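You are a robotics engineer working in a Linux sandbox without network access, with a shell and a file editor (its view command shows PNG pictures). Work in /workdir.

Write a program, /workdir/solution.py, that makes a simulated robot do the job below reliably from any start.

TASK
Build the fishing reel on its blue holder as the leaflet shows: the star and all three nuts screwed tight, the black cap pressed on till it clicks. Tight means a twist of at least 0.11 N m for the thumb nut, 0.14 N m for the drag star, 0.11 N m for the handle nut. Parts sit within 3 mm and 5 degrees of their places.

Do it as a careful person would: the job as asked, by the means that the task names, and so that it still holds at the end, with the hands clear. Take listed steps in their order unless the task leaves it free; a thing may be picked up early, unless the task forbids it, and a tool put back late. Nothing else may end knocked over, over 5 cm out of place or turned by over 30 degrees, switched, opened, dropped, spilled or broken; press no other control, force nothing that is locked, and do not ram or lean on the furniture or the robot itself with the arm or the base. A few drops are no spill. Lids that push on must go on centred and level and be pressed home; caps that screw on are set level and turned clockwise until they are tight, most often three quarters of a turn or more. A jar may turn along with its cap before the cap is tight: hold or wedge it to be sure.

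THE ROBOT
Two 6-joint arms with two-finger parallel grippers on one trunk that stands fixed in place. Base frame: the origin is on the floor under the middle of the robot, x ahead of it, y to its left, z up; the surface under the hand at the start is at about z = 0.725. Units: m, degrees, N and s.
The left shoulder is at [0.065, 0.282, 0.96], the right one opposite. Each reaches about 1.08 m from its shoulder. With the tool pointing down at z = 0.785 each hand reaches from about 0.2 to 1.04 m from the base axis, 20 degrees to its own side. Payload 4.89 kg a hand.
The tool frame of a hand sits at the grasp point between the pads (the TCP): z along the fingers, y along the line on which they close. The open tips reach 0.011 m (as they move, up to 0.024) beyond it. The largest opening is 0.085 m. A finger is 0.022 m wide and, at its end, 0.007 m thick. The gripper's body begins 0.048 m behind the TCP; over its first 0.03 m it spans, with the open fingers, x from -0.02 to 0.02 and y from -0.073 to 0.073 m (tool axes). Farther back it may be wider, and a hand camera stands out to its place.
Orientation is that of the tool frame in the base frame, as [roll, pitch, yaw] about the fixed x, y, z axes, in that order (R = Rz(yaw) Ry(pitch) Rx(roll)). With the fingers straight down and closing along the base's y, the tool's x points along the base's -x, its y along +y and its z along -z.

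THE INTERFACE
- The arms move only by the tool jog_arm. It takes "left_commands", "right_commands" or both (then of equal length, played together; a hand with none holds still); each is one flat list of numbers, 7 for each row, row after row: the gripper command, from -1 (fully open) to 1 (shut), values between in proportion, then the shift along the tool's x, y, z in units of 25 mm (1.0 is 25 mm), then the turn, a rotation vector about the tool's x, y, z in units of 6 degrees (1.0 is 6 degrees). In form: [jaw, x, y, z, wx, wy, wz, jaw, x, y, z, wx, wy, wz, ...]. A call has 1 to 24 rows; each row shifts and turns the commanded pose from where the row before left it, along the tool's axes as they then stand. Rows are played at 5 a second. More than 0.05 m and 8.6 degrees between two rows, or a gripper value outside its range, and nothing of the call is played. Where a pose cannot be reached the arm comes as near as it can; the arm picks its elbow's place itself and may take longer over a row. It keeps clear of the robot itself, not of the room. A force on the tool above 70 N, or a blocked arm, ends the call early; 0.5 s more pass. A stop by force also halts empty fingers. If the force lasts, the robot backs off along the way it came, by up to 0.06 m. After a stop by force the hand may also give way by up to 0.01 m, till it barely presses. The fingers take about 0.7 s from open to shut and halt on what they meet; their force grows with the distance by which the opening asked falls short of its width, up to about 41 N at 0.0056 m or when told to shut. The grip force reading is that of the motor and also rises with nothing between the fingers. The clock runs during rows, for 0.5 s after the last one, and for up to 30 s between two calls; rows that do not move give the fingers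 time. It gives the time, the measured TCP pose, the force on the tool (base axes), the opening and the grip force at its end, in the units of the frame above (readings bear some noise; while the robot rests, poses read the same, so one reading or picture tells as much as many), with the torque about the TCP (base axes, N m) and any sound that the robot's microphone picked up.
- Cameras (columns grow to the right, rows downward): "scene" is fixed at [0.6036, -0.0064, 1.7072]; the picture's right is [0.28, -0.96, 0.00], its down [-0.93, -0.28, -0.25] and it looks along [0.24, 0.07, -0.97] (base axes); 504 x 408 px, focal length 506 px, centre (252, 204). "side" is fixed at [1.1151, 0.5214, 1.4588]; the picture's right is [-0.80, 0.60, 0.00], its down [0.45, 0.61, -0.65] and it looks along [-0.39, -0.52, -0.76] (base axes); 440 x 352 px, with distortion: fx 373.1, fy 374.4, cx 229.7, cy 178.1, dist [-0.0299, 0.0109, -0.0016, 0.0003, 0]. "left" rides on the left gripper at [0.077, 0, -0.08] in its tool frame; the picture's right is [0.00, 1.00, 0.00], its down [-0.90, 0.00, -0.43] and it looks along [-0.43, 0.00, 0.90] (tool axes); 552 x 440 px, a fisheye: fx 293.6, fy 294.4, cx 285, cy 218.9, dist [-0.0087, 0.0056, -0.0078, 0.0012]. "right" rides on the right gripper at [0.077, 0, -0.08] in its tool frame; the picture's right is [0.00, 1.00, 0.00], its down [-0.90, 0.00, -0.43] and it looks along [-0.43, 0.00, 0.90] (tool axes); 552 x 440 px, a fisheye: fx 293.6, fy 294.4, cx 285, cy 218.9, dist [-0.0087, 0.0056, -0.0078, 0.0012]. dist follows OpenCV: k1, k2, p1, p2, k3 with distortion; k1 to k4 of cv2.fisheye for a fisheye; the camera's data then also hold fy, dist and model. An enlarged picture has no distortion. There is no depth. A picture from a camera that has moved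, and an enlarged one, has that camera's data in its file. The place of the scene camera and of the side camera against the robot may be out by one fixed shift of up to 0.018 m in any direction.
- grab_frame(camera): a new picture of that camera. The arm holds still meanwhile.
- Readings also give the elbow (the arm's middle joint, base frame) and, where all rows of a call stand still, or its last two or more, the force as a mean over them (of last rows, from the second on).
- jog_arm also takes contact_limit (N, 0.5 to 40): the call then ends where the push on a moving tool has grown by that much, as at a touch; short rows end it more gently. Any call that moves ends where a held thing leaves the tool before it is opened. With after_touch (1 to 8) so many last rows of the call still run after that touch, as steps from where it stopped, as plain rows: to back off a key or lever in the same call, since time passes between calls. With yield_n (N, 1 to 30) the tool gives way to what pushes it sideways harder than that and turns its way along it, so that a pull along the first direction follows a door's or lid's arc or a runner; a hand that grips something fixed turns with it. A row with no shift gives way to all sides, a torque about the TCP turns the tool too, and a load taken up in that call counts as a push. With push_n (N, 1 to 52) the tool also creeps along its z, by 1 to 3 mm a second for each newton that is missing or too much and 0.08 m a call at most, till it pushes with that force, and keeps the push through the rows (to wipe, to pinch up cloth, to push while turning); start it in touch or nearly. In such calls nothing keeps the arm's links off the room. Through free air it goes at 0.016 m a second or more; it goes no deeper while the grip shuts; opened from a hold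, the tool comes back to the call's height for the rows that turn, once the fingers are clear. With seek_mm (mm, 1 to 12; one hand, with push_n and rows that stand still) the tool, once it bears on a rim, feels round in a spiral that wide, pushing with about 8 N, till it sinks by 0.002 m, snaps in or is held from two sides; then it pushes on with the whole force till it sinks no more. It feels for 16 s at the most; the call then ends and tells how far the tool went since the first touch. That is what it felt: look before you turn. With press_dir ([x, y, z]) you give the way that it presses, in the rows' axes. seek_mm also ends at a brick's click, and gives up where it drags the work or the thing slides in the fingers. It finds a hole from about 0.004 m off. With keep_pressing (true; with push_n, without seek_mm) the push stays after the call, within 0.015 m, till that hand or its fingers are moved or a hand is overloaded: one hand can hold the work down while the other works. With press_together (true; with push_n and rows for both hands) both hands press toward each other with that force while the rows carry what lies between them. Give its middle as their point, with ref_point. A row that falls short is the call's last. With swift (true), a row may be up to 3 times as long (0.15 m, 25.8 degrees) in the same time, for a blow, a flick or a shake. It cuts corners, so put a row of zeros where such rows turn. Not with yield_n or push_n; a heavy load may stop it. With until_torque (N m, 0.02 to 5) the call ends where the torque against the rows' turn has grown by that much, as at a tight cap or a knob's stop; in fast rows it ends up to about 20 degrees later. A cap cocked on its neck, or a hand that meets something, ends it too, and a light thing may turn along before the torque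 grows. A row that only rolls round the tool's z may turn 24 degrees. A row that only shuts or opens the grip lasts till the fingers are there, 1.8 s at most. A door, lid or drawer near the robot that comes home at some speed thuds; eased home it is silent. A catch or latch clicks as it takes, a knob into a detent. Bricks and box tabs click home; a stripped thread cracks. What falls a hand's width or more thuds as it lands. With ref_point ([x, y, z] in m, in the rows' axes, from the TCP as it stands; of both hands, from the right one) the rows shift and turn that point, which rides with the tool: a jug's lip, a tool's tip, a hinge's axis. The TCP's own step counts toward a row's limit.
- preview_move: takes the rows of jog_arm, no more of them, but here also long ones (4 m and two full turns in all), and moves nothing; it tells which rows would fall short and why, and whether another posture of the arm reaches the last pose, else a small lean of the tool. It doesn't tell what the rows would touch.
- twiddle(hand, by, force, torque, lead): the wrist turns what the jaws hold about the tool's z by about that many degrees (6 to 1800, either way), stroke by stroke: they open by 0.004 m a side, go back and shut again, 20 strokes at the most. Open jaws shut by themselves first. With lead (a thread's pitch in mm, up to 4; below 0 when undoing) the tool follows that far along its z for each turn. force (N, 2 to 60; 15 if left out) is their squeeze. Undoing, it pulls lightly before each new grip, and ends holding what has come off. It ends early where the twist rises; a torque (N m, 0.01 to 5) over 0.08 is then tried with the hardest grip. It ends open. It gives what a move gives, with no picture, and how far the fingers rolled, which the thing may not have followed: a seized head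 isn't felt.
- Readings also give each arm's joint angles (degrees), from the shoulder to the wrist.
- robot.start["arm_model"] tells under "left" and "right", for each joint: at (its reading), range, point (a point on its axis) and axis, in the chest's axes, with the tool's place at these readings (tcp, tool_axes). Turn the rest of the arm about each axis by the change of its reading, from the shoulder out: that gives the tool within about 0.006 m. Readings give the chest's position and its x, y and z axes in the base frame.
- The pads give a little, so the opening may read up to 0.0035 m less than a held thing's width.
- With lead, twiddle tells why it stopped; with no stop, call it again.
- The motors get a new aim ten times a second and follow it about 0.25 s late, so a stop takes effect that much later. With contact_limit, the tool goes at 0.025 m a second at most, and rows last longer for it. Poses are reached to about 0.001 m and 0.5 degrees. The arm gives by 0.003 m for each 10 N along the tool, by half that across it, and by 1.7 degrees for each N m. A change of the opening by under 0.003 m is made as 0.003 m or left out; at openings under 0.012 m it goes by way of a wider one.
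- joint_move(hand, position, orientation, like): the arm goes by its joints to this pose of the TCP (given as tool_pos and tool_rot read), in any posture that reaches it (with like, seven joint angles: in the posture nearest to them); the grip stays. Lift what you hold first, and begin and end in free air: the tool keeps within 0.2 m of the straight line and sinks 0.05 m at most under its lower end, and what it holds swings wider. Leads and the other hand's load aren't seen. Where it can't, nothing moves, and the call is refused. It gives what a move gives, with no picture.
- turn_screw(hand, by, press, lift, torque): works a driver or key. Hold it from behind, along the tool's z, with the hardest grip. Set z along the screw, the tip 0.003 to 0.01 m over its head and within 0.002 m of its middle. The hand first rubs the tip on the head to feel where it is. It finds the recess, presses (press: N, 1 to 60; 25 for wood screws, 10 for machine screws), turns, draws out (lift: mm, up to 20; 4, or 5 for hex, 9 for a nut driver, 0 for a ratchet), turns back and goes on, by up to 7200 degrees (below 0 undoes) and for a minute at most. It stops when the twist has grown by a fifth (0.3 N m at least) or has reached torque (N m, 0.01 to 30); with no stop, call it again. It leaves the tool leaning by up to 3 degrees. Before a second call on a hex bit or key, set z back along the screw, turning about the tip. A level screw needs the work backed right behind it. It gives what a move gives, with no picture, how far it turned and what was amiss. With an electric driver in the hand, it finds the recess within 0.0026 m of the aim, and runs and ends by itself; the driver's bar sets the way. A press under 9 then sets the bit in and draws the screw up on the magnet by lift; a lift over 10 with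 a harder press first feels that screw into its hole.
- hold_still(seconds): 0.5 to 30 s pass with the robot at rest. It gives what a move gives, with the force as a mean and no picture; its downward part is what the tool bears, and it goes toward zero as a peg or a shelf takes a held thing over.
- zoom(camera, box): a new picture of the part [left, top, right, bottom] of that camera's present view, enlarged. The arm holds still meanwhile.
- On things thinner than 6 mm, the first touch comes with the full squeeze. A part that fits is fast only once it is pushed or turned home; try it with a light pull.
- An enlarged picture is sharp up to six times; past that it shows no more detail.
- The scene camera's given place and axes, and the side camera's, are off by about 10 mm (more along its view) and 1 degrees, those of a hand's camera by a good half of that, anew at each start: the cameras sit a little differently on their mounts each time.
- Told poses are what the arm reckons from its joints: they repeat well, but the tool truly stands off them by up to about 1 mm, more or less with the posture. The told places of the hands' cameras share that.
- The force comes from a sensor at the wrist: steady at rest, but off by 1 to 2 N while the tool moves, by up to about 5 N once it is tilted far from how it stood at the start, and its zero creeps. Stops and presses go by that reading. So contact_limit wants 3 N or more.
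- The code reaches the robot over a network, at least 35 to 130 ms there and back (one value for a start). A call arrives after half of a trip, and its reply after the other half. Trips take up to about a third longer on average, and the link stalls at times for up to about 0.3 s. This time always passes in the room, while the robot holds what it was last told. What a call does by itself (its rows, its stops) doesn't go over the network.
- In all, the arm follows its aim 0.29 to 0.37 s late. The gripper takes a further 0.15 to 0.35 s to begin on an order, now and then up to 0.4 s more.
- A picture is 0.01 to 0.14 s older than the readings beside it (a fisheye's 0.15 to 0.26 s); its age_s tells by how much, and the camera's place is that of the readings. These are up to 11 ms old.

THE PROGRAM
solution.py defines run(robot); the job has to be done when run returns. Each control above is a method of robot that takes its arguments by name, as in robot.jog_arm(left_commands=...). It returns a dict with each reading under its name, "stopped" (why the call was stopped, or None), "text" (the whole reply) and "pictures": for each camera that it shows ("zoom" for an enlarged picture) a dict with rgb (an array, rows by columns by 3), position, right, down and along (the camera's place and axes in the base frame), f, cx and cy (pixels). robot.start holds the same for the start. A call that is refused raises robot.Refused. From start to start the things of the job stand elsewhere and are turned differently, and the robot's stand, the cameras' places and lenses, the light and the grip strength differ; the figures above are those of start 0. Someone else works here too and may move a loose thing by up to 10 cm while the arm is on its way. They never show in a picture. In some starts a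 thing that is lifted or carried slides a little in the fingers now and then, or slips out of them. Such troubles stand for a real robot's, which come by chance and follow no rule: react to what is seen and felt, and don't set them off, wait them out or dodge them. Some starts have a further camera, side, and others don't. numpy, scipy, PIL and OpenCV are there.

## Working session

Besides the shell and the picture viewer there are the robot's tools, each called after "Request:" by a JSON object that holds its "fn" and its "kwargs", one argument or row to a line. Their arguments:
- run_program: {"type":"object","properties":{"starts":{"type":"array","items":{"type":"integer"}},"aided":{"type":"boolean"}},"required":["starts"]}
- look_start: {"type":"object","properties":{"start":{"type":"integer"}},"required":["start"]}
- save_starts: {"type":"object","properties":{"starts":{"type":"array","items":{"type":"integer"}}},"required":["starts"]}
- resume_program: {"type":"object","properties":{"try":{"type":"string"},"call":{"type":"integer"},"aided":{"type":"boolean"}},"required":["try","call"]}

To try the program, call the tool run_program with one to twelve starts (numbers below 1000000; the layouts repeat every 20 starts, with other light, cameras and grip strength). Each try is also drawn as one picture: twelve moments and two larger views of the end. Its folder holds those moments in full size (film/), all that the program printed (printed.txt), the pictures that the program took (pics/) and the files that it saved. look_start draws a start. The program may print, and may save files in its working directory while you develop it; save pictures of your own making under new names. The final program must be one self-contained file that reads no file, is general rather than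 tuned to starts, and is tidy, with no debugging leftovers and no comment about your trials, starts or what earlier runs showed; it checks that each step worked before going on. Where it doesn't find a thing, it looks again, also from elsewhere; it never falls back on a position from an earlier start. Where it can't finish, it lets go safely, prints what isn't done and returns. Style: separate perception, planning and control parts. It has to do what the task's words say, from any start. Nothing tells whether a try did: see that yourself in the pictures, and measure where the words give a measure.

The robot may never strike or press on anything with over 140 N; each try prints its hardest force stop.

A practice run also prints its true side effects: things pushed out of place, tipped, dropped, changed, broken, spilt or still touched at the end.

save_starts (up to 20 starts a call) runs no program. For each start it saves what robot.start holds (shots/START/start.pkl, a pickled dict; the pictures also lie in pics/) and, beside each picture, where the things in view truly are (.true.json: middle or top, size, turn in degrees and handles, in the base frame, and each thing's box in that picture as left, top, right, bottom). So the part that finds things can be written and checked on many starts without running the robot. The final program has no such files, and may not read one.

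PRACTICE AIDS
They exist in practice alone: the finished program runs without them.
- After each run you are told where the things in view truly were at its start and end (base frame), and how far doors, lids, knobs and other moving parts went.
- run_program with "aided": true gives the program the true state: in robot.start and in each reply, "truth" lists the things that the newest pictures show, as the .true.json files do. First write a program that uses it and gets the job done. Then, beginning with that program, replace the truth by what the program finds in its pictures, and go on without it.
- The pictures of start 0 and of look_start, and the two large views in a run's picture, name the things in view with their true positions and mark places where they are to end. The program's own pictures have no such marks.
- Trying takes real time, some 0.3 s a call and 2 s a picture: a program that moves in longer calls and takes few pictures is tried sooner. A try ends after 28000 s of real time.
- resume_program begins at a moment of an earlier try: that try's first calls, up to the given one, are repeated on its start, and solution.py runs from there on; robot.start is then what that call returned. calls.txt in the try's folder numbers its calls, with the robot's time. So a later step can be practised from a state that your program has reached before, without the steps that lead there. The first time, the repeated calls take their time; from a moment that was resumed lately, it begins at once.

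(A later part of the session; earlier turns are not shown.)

View /workdir/tmp/m.png

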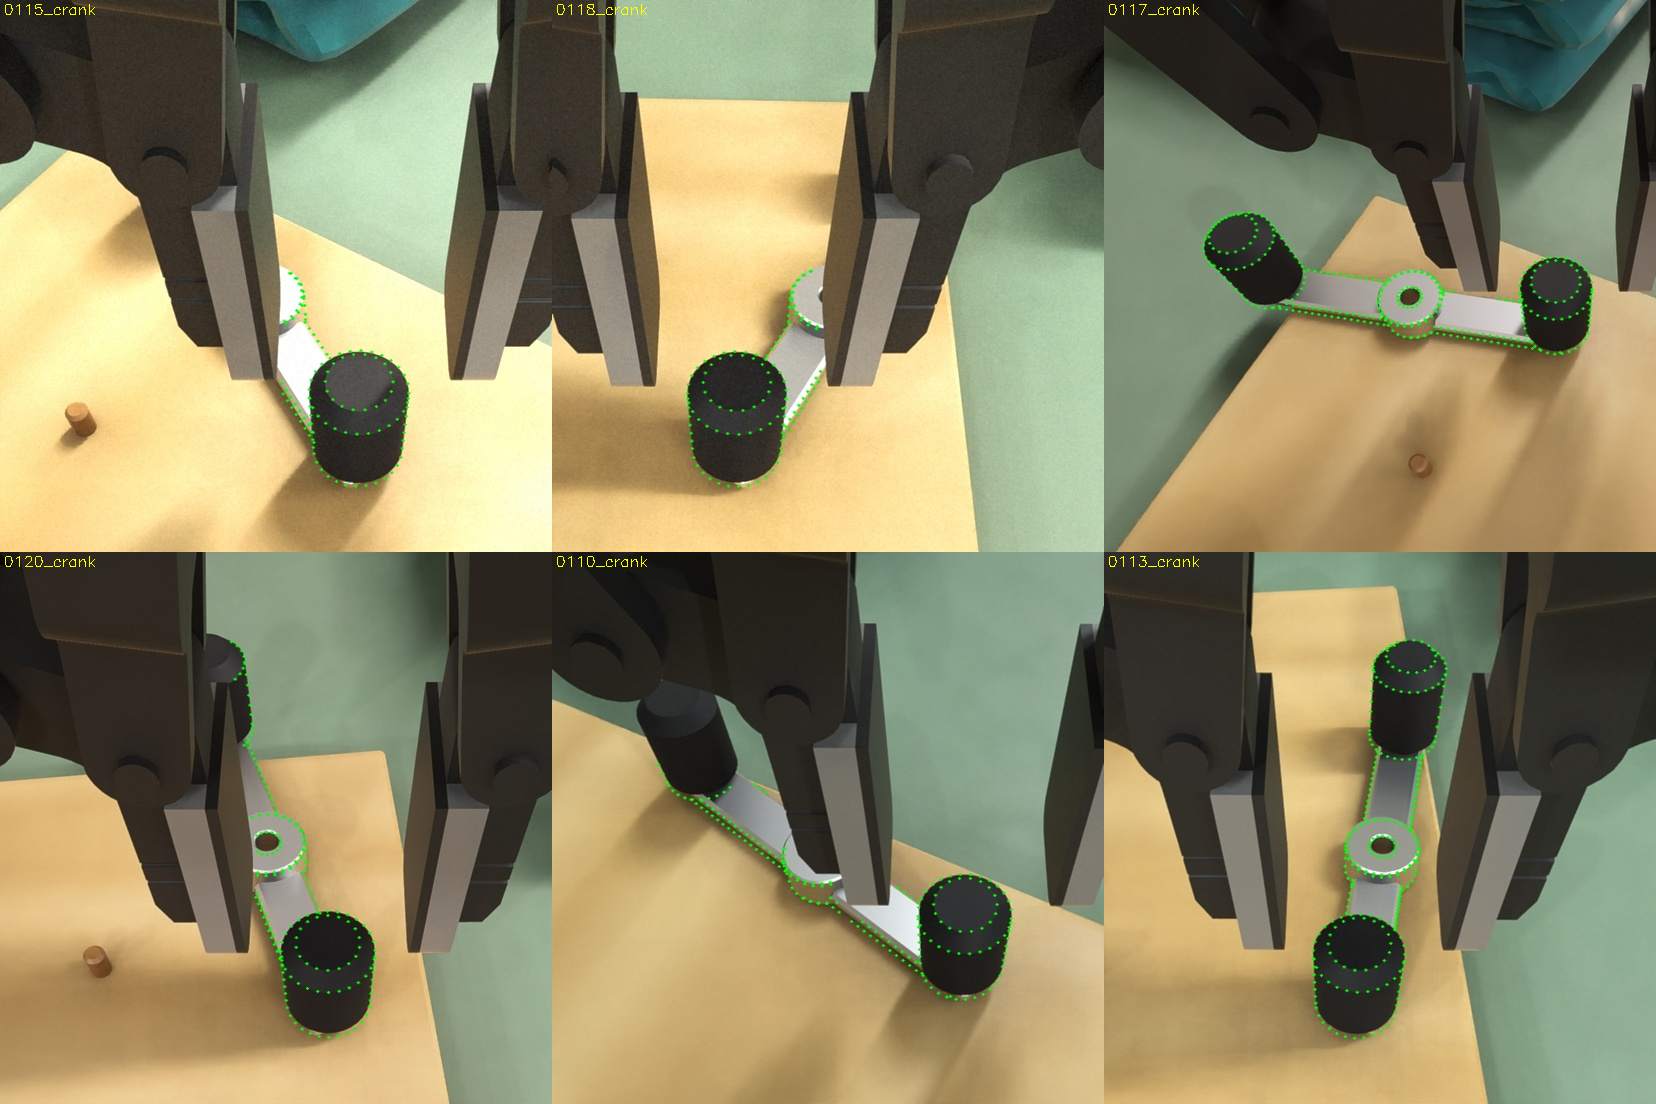

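```bash
cd /workdir; wc -l src/*.py
```

```text
   88 src/00_head.py
  200 src/10_solids.py
   96 src/20_shapes.py
   81 src/25_steps.py
  164 src/30_fit.py
   33 src/35_track.py
  163 src/40_survey.py
   60 src/45_bench.py
  194 src/50_plan.py
  162 src/60_control.py
  132 src/70_job.py
 1373 total
# NOTES (dev)
Leaflet order: 1 frame (already on holder) 2 spool 3 drive plate (shaft toward -y, studs at +-x) 4 ratchet (drive shaft)+pinion (centre shaft)
5 main gear 6 carbon 7 steel 8 carbon 9 steel washer 10 sleeve 11 cover 12 two thumb nuts 13 black cap (click) 14 star (screw) 15 crank 16 blue nut.
Leaflet 'from above': crank drawn along y (same dir as centre->drive shaft).
Truth lists do not include the blue nut or the holder. Board top z=0.737, table 0.725. Board offset varies in 0.05 steps, never turned.
Fixed on pegs: plate, gear, ratchet, washers, star. Others are scattered (may be on table or tilted over the board edge), or on their own peg.
```

```bash
cd /workdir; cat src/00_head.py src/10_solids.py src/20_shapes.py src/25_steps.py
```

```text
"""Builds the fishing reel on its holder, in the order of the leaflet.

Lengths are millimetres, forces newtons and angles degrees; only class Hand
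and class Eye convert to the robot's units.  The file has five parts: geometry,
the shapes of the parts, perception, planning, control, and then the job.
"""
from dataclasses import dataclass, field
from functools import cached_property, lru_cache
from itertools import product, takewhile

import cv2
import numpy as np
from scipy.optimize import least_squares, linprog
from scipy.spatial import ConvexHull
from scipy.spatial.transform import Rotation

# ----------------------------------------------------------------------------
# Geometry
# ----------------------------------------------------------------------------

UP = np.array([0.0, 0.0, 1.0])


class Trouble(Exception):
    """A step did not work."""


def turn(axis, degrees):
    """Rotation matrix about an axis."""
    axis = np.asarray(axis, float)
    return Rotation.from_rotvec(axis / np.linalg.norm(axis) * np.radians(degrees)).as_matrix()


def wrap(degrees, period=360.0):
    return (degrees + period / 2) % period - period / 2


def unit(v):
    return v / np.maximum(np.linalg.norm(v, axis=-1, keepdims=True), 1e-12)


class Pose:
    """A rigid placement: the columns of R are its axes, p is its origin."""

    def __init__(self, R=None, p=(0.0, 0.0, 0.0)):
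        self.R = np.eye(3) if R is None else np.array(R, float)
        self.p = np.array(p, float)

    def __matmul__(self, other):
        return Pose(self.R @ other.R, self.R @ other.p + self.p)

    def __call__(self, points):
        return np.asarray(points, float) @ self.R.T + self.p

    def inverse(self):
        return Pose(self.R.T, -self.R.T @ self.p)

    def shifted(self, by):
        return Pose(self.R, self.p + np.asarray(by, float))

    def raised(self, by):
        return self.shifted((0.0, 0.0, by))

    def swung(self, centre, degrees, axis=UP):
        """This pose turned about a line through a point."""
        R = turn(axis, degrees)
        return Pose(R @ self.R, R @ (self.p - centre) + centre)

    @property
    def yaw(self):
        return np.degrees(np.arctan2(self.R[1, 0], self.R[0, 0]))

    @property
    def tilt(self):
        return np.degrees(np.arccos(np.clip(self.R[2, 2], -1, 1)))


def placed(x=0.0, y=0.0, z=0.0, yaw=0.0):
    return Pose(turn(UP, yaw), (x, y, z))


def tool_axes(heading, lean):
    """Fingers down and leaning by `lean` toward `heading`; the camera is on the other side."""
    return turn(UP, 180.0 + heading) @ turn((0, 1, 0), lean) @ turn((1, 0, 0), 180.0)


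def angle_between(a, b):
    return np.degrees(Rotation.from_matrix(a.R.T @ b.R).magnitude())


def circle(radius, x=0.0, y=0.0):
    a = np.linspace(0, 2 * np.pi, 72, endpoint=False)
    return np.c_[x + radius * np.cos(a), y + radius * np.sin(a)]


def rectangle(x0, x1, y0, y1):
    return np.array([(x0, y0), (x1, y0), (x1, y1), (x0, y1)], float)


def hull(*outlines):
    points = np.concatenate(outlines)
    return points[ConvexHull(points).vertices]


def along_outline(outline, step):
    """Evenly spaced points of a closed outline, and its direction at each."""
    sides = np.roll(outline, -1, 0) - outline
    lengths = np.linalg.norm(sides, axis=1)
    ends = np.cumsum(lengths)
    count = max(16, int(ends[-1] / step))
    at = (np.arange(count) + 0.5) * ends[-1] / count
    i = np.searchsorted(ends, at)
    directions = sides[i] / lengths[i, None]
    return outline[i] + directions * (at - ends[i] + lengths[i])[:, None], directions


def at_height(points, z):
    return np.c_[points, np.full(len(points), z)]


FACES = np.r_[at_height(circle(1.0)[::2], 0.0), [UP, -UP]]


@dataclass
class Block:
    """A convex prism; `shows` names those of its edges that can be relied on in a picture."""
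    outline: np.ndarray
    low: float
    high: float
    shows: str = "top bottom sides"
    bevel: float = 0.0


class Shape:
    """A rigid thing made of blocks.  A hole is (x, y, radius, z of its mouth, 1 up or -1 down, bevel)."""

    def __init__(self, blocks, holes=()):
        self.blocks = blocks
        layers = [at_height(b.outline, z) for b in blocks for z in (b.low, b.high)]
        self.corners = np.concatenate(layers)
        self.middle = (self.corners.min(0) + self.corners.max(0)) / 2
        self.radius = np.linalg.norm(self.corners - self.middle, axis=1).max()
        self.height = self.corners[:, 2].max()
        self.limits = [np.maximum(a @ FACES.T, b @ FACES.T).max(0) for a, b in zip(layers[::2], layers[1::2])]
        self.step = np.clip(self.radius / 14, 1.0, 2.0)
        rims = [(b.outline, z, up, 1, b.bevel) for b in blocks
                for name, z, up in (("top", b.high, 1), ("bottom", b.low, -1)) if name in b.shows]
        rims += [(circle(r, x, y)[::-1], z, up, 0, bevel) for x, y, r, z, up, bevel in holes]
        rows = [np.zeros((0, 8))]
        for outline, z, up, walled, bevel in rims:
            points, directions = along_outline(outline, self.step)
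            inward = directions[:, ::-1] * (-1, 1)
            for inset, drop in {(bevel, 0.0), (0.0, bevel)}:
                rows.append(np.c_[at_height(points + inset * inward, z - up * drop), at_height(directions, 0.0),
                                  np.tile((up, walled), (len(points), 1))])
        self.rims = np.concatenate(rows)

    @cached_property
    def centre(self):
        """The centre of mass."""
        volumes = [ConvexHull(b.outline).volume * (b.high - b.low) for b in self.blocks]
        return np.average([(*b.outline.mean(0), (b.low + b.high) / 2) for b in self.blocks], 0, volumes)

    @cached_property
    def skin(self):
        """Points all over the surface, closer together on small blocks."""
        points = []
        for b in self.blocks:
            centre = b.outline.mean(0)
            size = np.linalg.norm(b.outline - centre, axis=1).max()
            step = np.clip(size / 7, 3.0, 7.0)
            wall = np.r_[along_outline(b.outline, step)[0], b.outline[::1 + len(b.outline) // 12]]
            points += [at_height(wall, z) for z in np.linspace(b.low, b.high, 2 + int((b.high - b.low) / step))]
            for share in np.arange(1, size / step) * step / size:
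                face = along_outline(centre + share * (b.outline - centre), step)[0]
                points += [at_height(face, b.low), at_height(face, b.high)]
        return np.concatenate(points)

    def edges(self, eye):
        """Points and directions of the edges that face an eye, all in the shape's own frame."""
        points, directions, up, walled = self.rims[:, :3], self.rims[:, 3:6], self.rims[:, 6], self.rims[:, 7]
        sight = eye - points
        seen = (sight[:, 2] * up > 0) | (walled * np.sum(np.cross(directions, UP) * sight, 1) > 0)
        points, directions = [points[seen]], [directions[seen]]
        for b in self.blocks:
            if "sides" in b.shows:
                sides, sight = np.roll(b.outline, -1, 0) - b.outline, eye[:2] - b.outline
                facing = sides[:, 1] * sight[:, 0] > sides[:, 0] * sight[:, 1]
                heights = np.arange(b.low + 1.0, b.high - 0.9, self.step * 1.5)
                for corner in b.outline[facing != np.roll(facing, 1)]:
                    points.append(np.c_[np.tile(corner, (len(heights), 1)), heights])
                    directions.append(np.tile(UP, (len(heights), 1)))
        return np.concatenate(points), np.concatenate(directions)

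    def reach_of_rays(self, starts, ends, grown):
        """How far along each ray (0 to 1) the shape, grown by a margin, is last left; -1 if it is missed."""
        far = np.full(len(starts), -1.0)
        rays = ends - starts
        nearest = np.clip(np.sum((self.middle - starts) * rays, 1) / np.sum(rays * rays, 1), 0, 1)
        close = np.linalg.norm(starts + nearest[:, None] * rays - self.middle, axis=1) < self.radius + 2 * abs(grown)
        if close.any():
            offset, slope = starts[close] @ FACES.T - grown, rays[close] @ FACES.T
            slope[np.abs(slope) < 1e-9] = 1e-9
            for limits in self.limits:
                t = (limits - offset) / slope
                enter, leave = np.where(slope < 0, t, 0).max(1), np.where(slope > 0, t, 1).min(1)
                far[close] = np.maximum(far[close], np.where(enter < leave, leave, -1))
        return far


@dataclass(eq=False)
class Body:
    """A shape somewhere in the base frame."""
    shape: Shape
    pose: Pose

    def at(self, pose):
        return Body(self.shape, pose)

    @property
    def middle(self):
        return self.pose(self.shape.middle)

    @property
    def corners(self):
        return self.pose(self.shape.corners)

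    @cached_property
    def relief(self):
        """The corner of a millimetre grid under the body, and the body's heights on that grid, with a margin."""
        low, high = np.floor(self.corners.min(0) - 3), np.ceil(self.corners.max(0) + 3)
        x, y = np.mgrid[low[0]:high[0], low[1]:high[1]]
        cells, inverse = np.c_[x.ravel(), y.ravel()], self.pose.inverse()
        far = self.shape.reach_of_rays(inverse(at_height(cells, low[2])), inverse(at_height(cells, high[2])), 1.2)
        return low[:2].astype(int), np.where(far < 0, 0, low[2] + far * (high[2] - low[2])).reshape(x.shape)

    def hides(self, points, eye, grown):
        inverse = self.pose.inverse()
        return self.shape.reach_of_rays(inverse(points), inverse(eye), grown) > 0


def disc(radius):
    return cv2.getStructuringElement(cv2.MORPH_ELLIPSE, (2 * radius + 1,) * 2)


class Relief:
    """The height of everything on the table, on a millimetre grid."""
    ORIGIN, SIZE = np.array([200, -750]), (1100, 1500)

    def __init__(self, heights):
        self.heights = heights

    def with_bodies(self, bodies):
        heights = self.heights.copy()
        for body in bodies:
            corner, patch = body.relief
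            i, j = corner - self.ORIGIN
            window = heights[i:i + patch.shape[0], j:j + patch.shape[1]]
            np.maximum(window, patch, out=window)
        return Relief(heights)

    def widened(self, by):
        return Relief(cv2.dilate(self.heights, disc(by)))

    @cached_property
    def wide(self):
        return self.widened(2)

    def under(self, points):
        cells = np.clip(np.rint(points[..., :2] - self.ORIGIN), 0, np.subtract(self.heights.shape, 1)).astype(int)
        return self.heights[cells[..., 0], cells[..., 1]]

    def gap(self, points):
        """How far points could sink before one of them touches."""
        return float(np.min(points[:, 2] - self.under(points)))


def dropped(body, ground, bias=(0.0, 0.0, 0.0)):
    """A body let down on a relief and tipped until it rests; `bias` shifts its centre of mass."""
    for _ in range(12):
        centre, points = body.pose(body.shape.centre) + bias, body.pose(body.shape.skin)
        x, y, _ = (points - centre).T
        rise, *tip = linprog([1, 0, 0], np.c_[-np.ones_like(x), -y, x], points[:, 2] - ground.under(points),
                             bounds=[(None, None), (-0.1, 0.1), (-0.1, 0.1)]).x
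        if np.hypot(*tip) < 0.004:
            break
        body = body.at(body.pose.swung(centre, np.degrees(np.hypot(*tip)), (*tip, 0.0)).raised(rise))
    return body.at(body.pose.raised(-ground.gap(body.pose(body.shape.skin))))


# ----------------------------------------------------------------------------
# The robot's hand and the reel.  A part's frame has its origin in the middle
# of its foot, z up, and its axes along the holder's when it is fitted.
# ----------------------------------------------------------------------------

TABLE_Z = 725.0
BOARD_Z = 737.0
CENTRE = (0.0, 0.0)
DRIVE = (0.0, -24.0)
STUDS = ((-33.4, 5.9), (33.4, 5.9))
PILLARS = ((-20.0, -28.6), (20.0, -28.6))
LOBED = hull(circle(40.0), circle(23.0, *DRIVE))


def rod(radius, low, high, at=CENTRE, shows="top bottom sides", bevel=0.0):
    return Block(circle(radius, *at), low, high, shows, bevel)


def bore(radius, height, bevel, at=CENTRE):
    return [(*at, radius, height, 1, bevel), (*at, radius, 0.0, -1, bevel)]


def ring(radius, height, bevel, bore_radius, bore_bevel):
    return Shape([rod(radius, 0.0, height, bevel=bevel)], bore(bore_radius, height, bore_bevel))


def star_point(degrees):
    outline = np.array([(8.0, -4.4), (23.3, -2.1), (25.0, 0.0), (23.3, 2.1), (8.0, 4.4)])
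    return Block(outline @ turn(UP, degrees)[:2, :2].T, 1.0, 9.0, "top bottom")


HOLDER = Shape(
    [Block(rectangle(-50, 50, -50, 50), 0.0, 9.3, "top"), rod(39.8, 10.0, 23.8, shows="top"),
     rod(40.4, 21.0, 21.8, shows="top"), rod(2.5, 24.0, 103.0, shows="top sides"), rod(1.3, 103.0, 105.0, shows=""),
     Block(rectangle(36, 48, -24, 36), 40.0, 62.0, "")]
    + [rod(3.5, 10.0, 10.5, (x, y), "top") for x in (-42, 42) for y in (-42, 42)]
    + [rod(3.5, 24.0, 72.0, at, "top sides") for at in PILLARS]
    + [block for at in STUDS for block in (rod(4.0, 24.0, 72.0, at, "top sides"), rod(2.5, 72.0, 113.0, at, "sides"),
                                           rod(1.3, 113.0, 116.0, at, ""))])

BOARD = Shape([Block(rectangle(-160, 120, -325, 325), -12.0, 0.0, "top")])
NEST = Shape([Block(rectangle(52, 62, -30, 30) @ turn(UP, a)[:2, :2], 0.0, 8.0, "top") for a in range(0, 360, 90)])
PEG = Shape([rod(3.5, 0.0, 9.0)])

SHAPES = {
    "spool": Shape([rod(28.0, 0.0, 3.0, bevel=0.5), rod(26.0, 3.0, 43.0, shows="sides"), rod(28.0, 43.0, 46.0, bevel=0.5),
                    rod(8.0, 46.0, 56.0, shows="top sides", bevel=0.5)], bore(2.8, 56.0, 0.5)),
    "plate": Shape([Block(LOBED, 0.0, 4.0), rod(4.75, 4.0, 61.0, DRIVE), rod(2.5, 61.0, 78.0, DRIVE, "sides")],
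                   bore(8.4, 4.0, 0.0) + bore(2.9, 4.0, 0.0, STUDS[0]) + bore(2.9, 4.0, 0.0, STUDS[1])),
    "ratchet": ring(12.8, 7.0, 0.0, 5.4, 0.8),
    "pinion": ring(6.3, 15.0, 0.0, 2.9, 0.7),
    "gear": ring(16.7, 10.0, 0.0, 5.4, 0.8),
    "carbon washer": ring(15.0, 1.8, 0.4, 5.4, 0.4),
    "steel washer": ring(15.0, 1.8, 0.4, 5.4, 0.4),
    "sleeve": ring(8.0, 20.5, 0.4, 5.3, 0.6),
    "cover": Shape([Block(LOBED, 0.0, 30.0), rod(9.0, 30.0, 41.0, shows="top sides", bevel=0.4)],
                   [(0, 0, 3.3, 41.0, 1, 0.4), (*DRIVE, 8.8, 30.0, 1, 0.0)] + [(*at, 2.9, 30.0, 1, 0.0) for at in STUDS]),
    "thumb nut": ring(7.9, 13.0, 0.4, 2.9, 0.4),
    "cap": Shape([rod(12.0, 0.0, 14.0, bevel=0.6)], [(0, 0, 9.3, 0.0, -1, 0.0)]),
    "star": Shape([rod(10.0, 0.0, 10.0, shows="top bottom", bevel=0.4)] + [star_point(a) for a in range(30, 390, 60)],
                  bore(5.3, 10.0, 0.5)),
    "crank": Shape([rod(9.0, 0.0, 8.0, bevel=0.4), Block(rectangle(-6, 6, -45, 45), 0.0, 4.0, "top bottom")]
                   + [block for y in (-42, 42)
                      for block in (rod(9.0, 5.0, 25.0, (0, y)), rod(6.0, 25.0, 28.0, (0, y), "top"))],
                   bore(2.9, 8.0, 0.4)),
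    "handle nut": Shape([rod(8.0, 0.0, 15.5), rod(5.5, 15.5, 18.0, shows="top")], [(0, 0, 2.9, 0.0, -1, 0.0)]),
}

CAMERA_MOUNT = Pose(turn((0, 1, 0), -25.45) @ turn(UP, 90.0), (77.0, 0.0, -80.0))
SIDEWAYS = Pose([[0, 0, 1], [1, 0, 0], [0, 1, 0]])


def tip_depth(opening):
    """How far the finger tips reach past the grasp point."""
    return np.sqrt(57.1 ** 2 - (opening / 2 - 5) ** 2) - 32.46


@lru_cache(maxsize=None)
def hand_shape(opening):
    """The gripper as profiles in the tool's y and z, drawn out along its x."""
    y, z, knee = opening / 2, tip_depth(opening), 62 + 0.13 * opening
    finger = [(rectangle(y, y + 7.5, z - 37.5, z), 11),
              ([(y + 7, z - 40), (y + 14, z - 40), (y + 14, z - 10), (y + 11, z - 7), (y + 7, z - 7)], 7.5),
              ([(y, z - 55), (y + 33, z - 57), (y + 33, z - 46), (y + 19, z - 36), (y, z - 37)], 14),
              ([(max(y, 7), z - 42), (y + 14, z - 42), (y + 14, z - 55), (max(y, 7), z - 55), (7, -70), (22, -78)], 20),
              ([(y + 20, z - 50), (y + 33, z - 50), (knee, -68), (knee, -90), (knee - 25, -90)], 10)]
    blocks = [Block(hull(np.multiply(profile, (side, 1))), -half, half) for profile, half in finger for side in (1, -1)]
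    palm = [((-22, 22, -70, -48), -20, 20), ((-44, 44, -105, -66), -20, 20), ((-38, 38, -200, -95), -38, 38),
            ((-19, 19, -125, -78), -54, -20), ((-17, 17, -112, -77), 60, 97)]
    return Shape(blocks + [Block(rectangle(*box), low, high) for box, low, high in palm])


def fingers_in_view(tool, opening):
    return Body(Shape(hand_shape(round(opening)).blocks[:10]), tool @ SIDEWAYS)


@dataclass(frozen=True)
class Site:
    """Where a part is held: a wall of some width between two heights, at any heading or at the given ones."""
    width: float
    tips: float
    top: float
    at: tuple = CENTRE
    headings: tuple = tuple(range(-180, 180, 10))


SITES = {
    "spool": [Site(56.0, 30.0, 46.0)],
    "plate": [Site(9.5, 36.0, 61.0, DRIVE)],
    "ratchet": [Site(25.6, -2.5, 7.0)],
    "pinion": [Site(12.8, 2.5, 15.0)],
    "gear": [Site(33.6, 0.0, 10.0)],
    "carbon washer": [Site(30.0, -5.0, 1.8)],
    "steel washer": [Site(30.0, -5.0, 1.8)],
    "sleeve": [Site(16.0, 5.0, 20.5)],
    "cover": [Site(18.0, 31.8, 41.0)],
    "thumb nut": [Site(15.8, 2.5, 13.0)],
    "cap": [Site(24.0, 6.5, 14.0)],
    "star": [Site(50.0, 0.0, 9.0, headings=tuple(range(-180, 180, 60)))],
    "crank": [Site(18.0, 10.0, 25.0, (0.0, y)) for y in (-42.0, 42.0)],
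    "handle nut": [Site(16.0, 4.0, 15.5)],
}

# The turn about its axis after which a part looks the same; the others are round.
PERIODS = {"plate": 360.0, "cover": 360.0, "crank": 180.0, "star": 60.0}


@dataclass(frozen=True)
class Step:
    """One part of the leaflet: its place on the holder, and the part whose shaft takes it.

    `entry` is the height of its foot where the close fit begins.  A part with a `twist`
    (N m) is screwed tight, one with a `push` (N) is pressed on.
    """
    kind: str
    at: tuple
    seat: float
    entry: float
    onto: str
    twist: float = 0.0
    push: float = 0.0


LEAFLET = [
    Step("spool", CENTRE, 24.0, 105.0, "holder"),
    Step("plate", CENTRE, 72.0, 116.0, "holder"),
    Step("ratchet", DRIVE, 76.0, 135.0, "plate"),
    Step("pinion", CENTRE, 80.0, 105.0, "holder"),
    Step("gear", DRIVE, 83.0, 135.0, "plate"),
    Step("carbon washer", DRIVE, 93.0, 135.0, "plate"),
    Step("steel washer", DRIVE, 94.8, 135.0, "plate"),
    Step("carbon washer", DRIVE, 96.6, 135.0, "plate"),
    Step("steel washer", DRIVE, 98.4, 135.0, "plate"),
    Step("sleeve", DRIVE, 100.2, 135.0, "plate"),
    Step("cover", CENTRE, 76.0, 95.0, "holder"),
    Step("thumb nut", STUDS[0], 106.0, 116.0, "holder", twist=0.2),
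    Step("thumb nut", STUDS[1], 106.0, 116.0, "holder", twist=0.2),
    Step("cap", CENTRE, 107.0, 117.0, "cover", push=50.0),
    Step("star", DRIVE, 120.7, 135.0, "plate", twist=0.25),
    Step("crank", DRIVE, 131.0, 151.0, "plate"),
    Step("handle nut", DRIVE, 139.0, 151.0, "plate", twist=0.2),
]

# How high the board's pegs hold some of the parts.
PERCHES = {"plate": 10.0, "ratchet": 5.0, "gear": 5.0, "carbon washer": 8.0, "steel washer": 8.0, "star": 4.0}

# Logarithms of red over green, of blue over green and of green, each against the board's wood.
PAINTS = {"wood": (0.0, 0.0, 0.0), "table": (-0.35, 0.21, 0.0), "grey": (-0.15, 0.35, -0.1), "black": (-0.15, 0.35, -1.0),
          "brass": (0.05, -0.45, -0.3), "braid": (-0.35, -0.9, 0.0), "red": (0.8, 0.35, -1.3), "blue": (-0.7, 1.0, -0.9)}
STEEL, DARK, BRASS = {"grey": 1.0, "black": 0.6}, {"black": 1.0, "grey": 0.6}, {"brass": 1.0, "braid": 0.6}
COLOURS = {
    "spool": {"brass": 1.0, "braid": 1.0}, "plate": {**STEEL, "brass": 0.6}, "ratchet": DARK, "pinion": BRASS, "gear": BRASS,
    "carbon washer": DARK, "steel washer": STEEL, "sleeve": STEEL, "cover": {"red": 1.0}, "thumb nut": STEEL, "cap": DARK,
    "star": BRASS, "crank": {"grey": 1.0, "black": 1.0}, "handle nut": {"blue": 1.0, "black": 0.3},
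}
```

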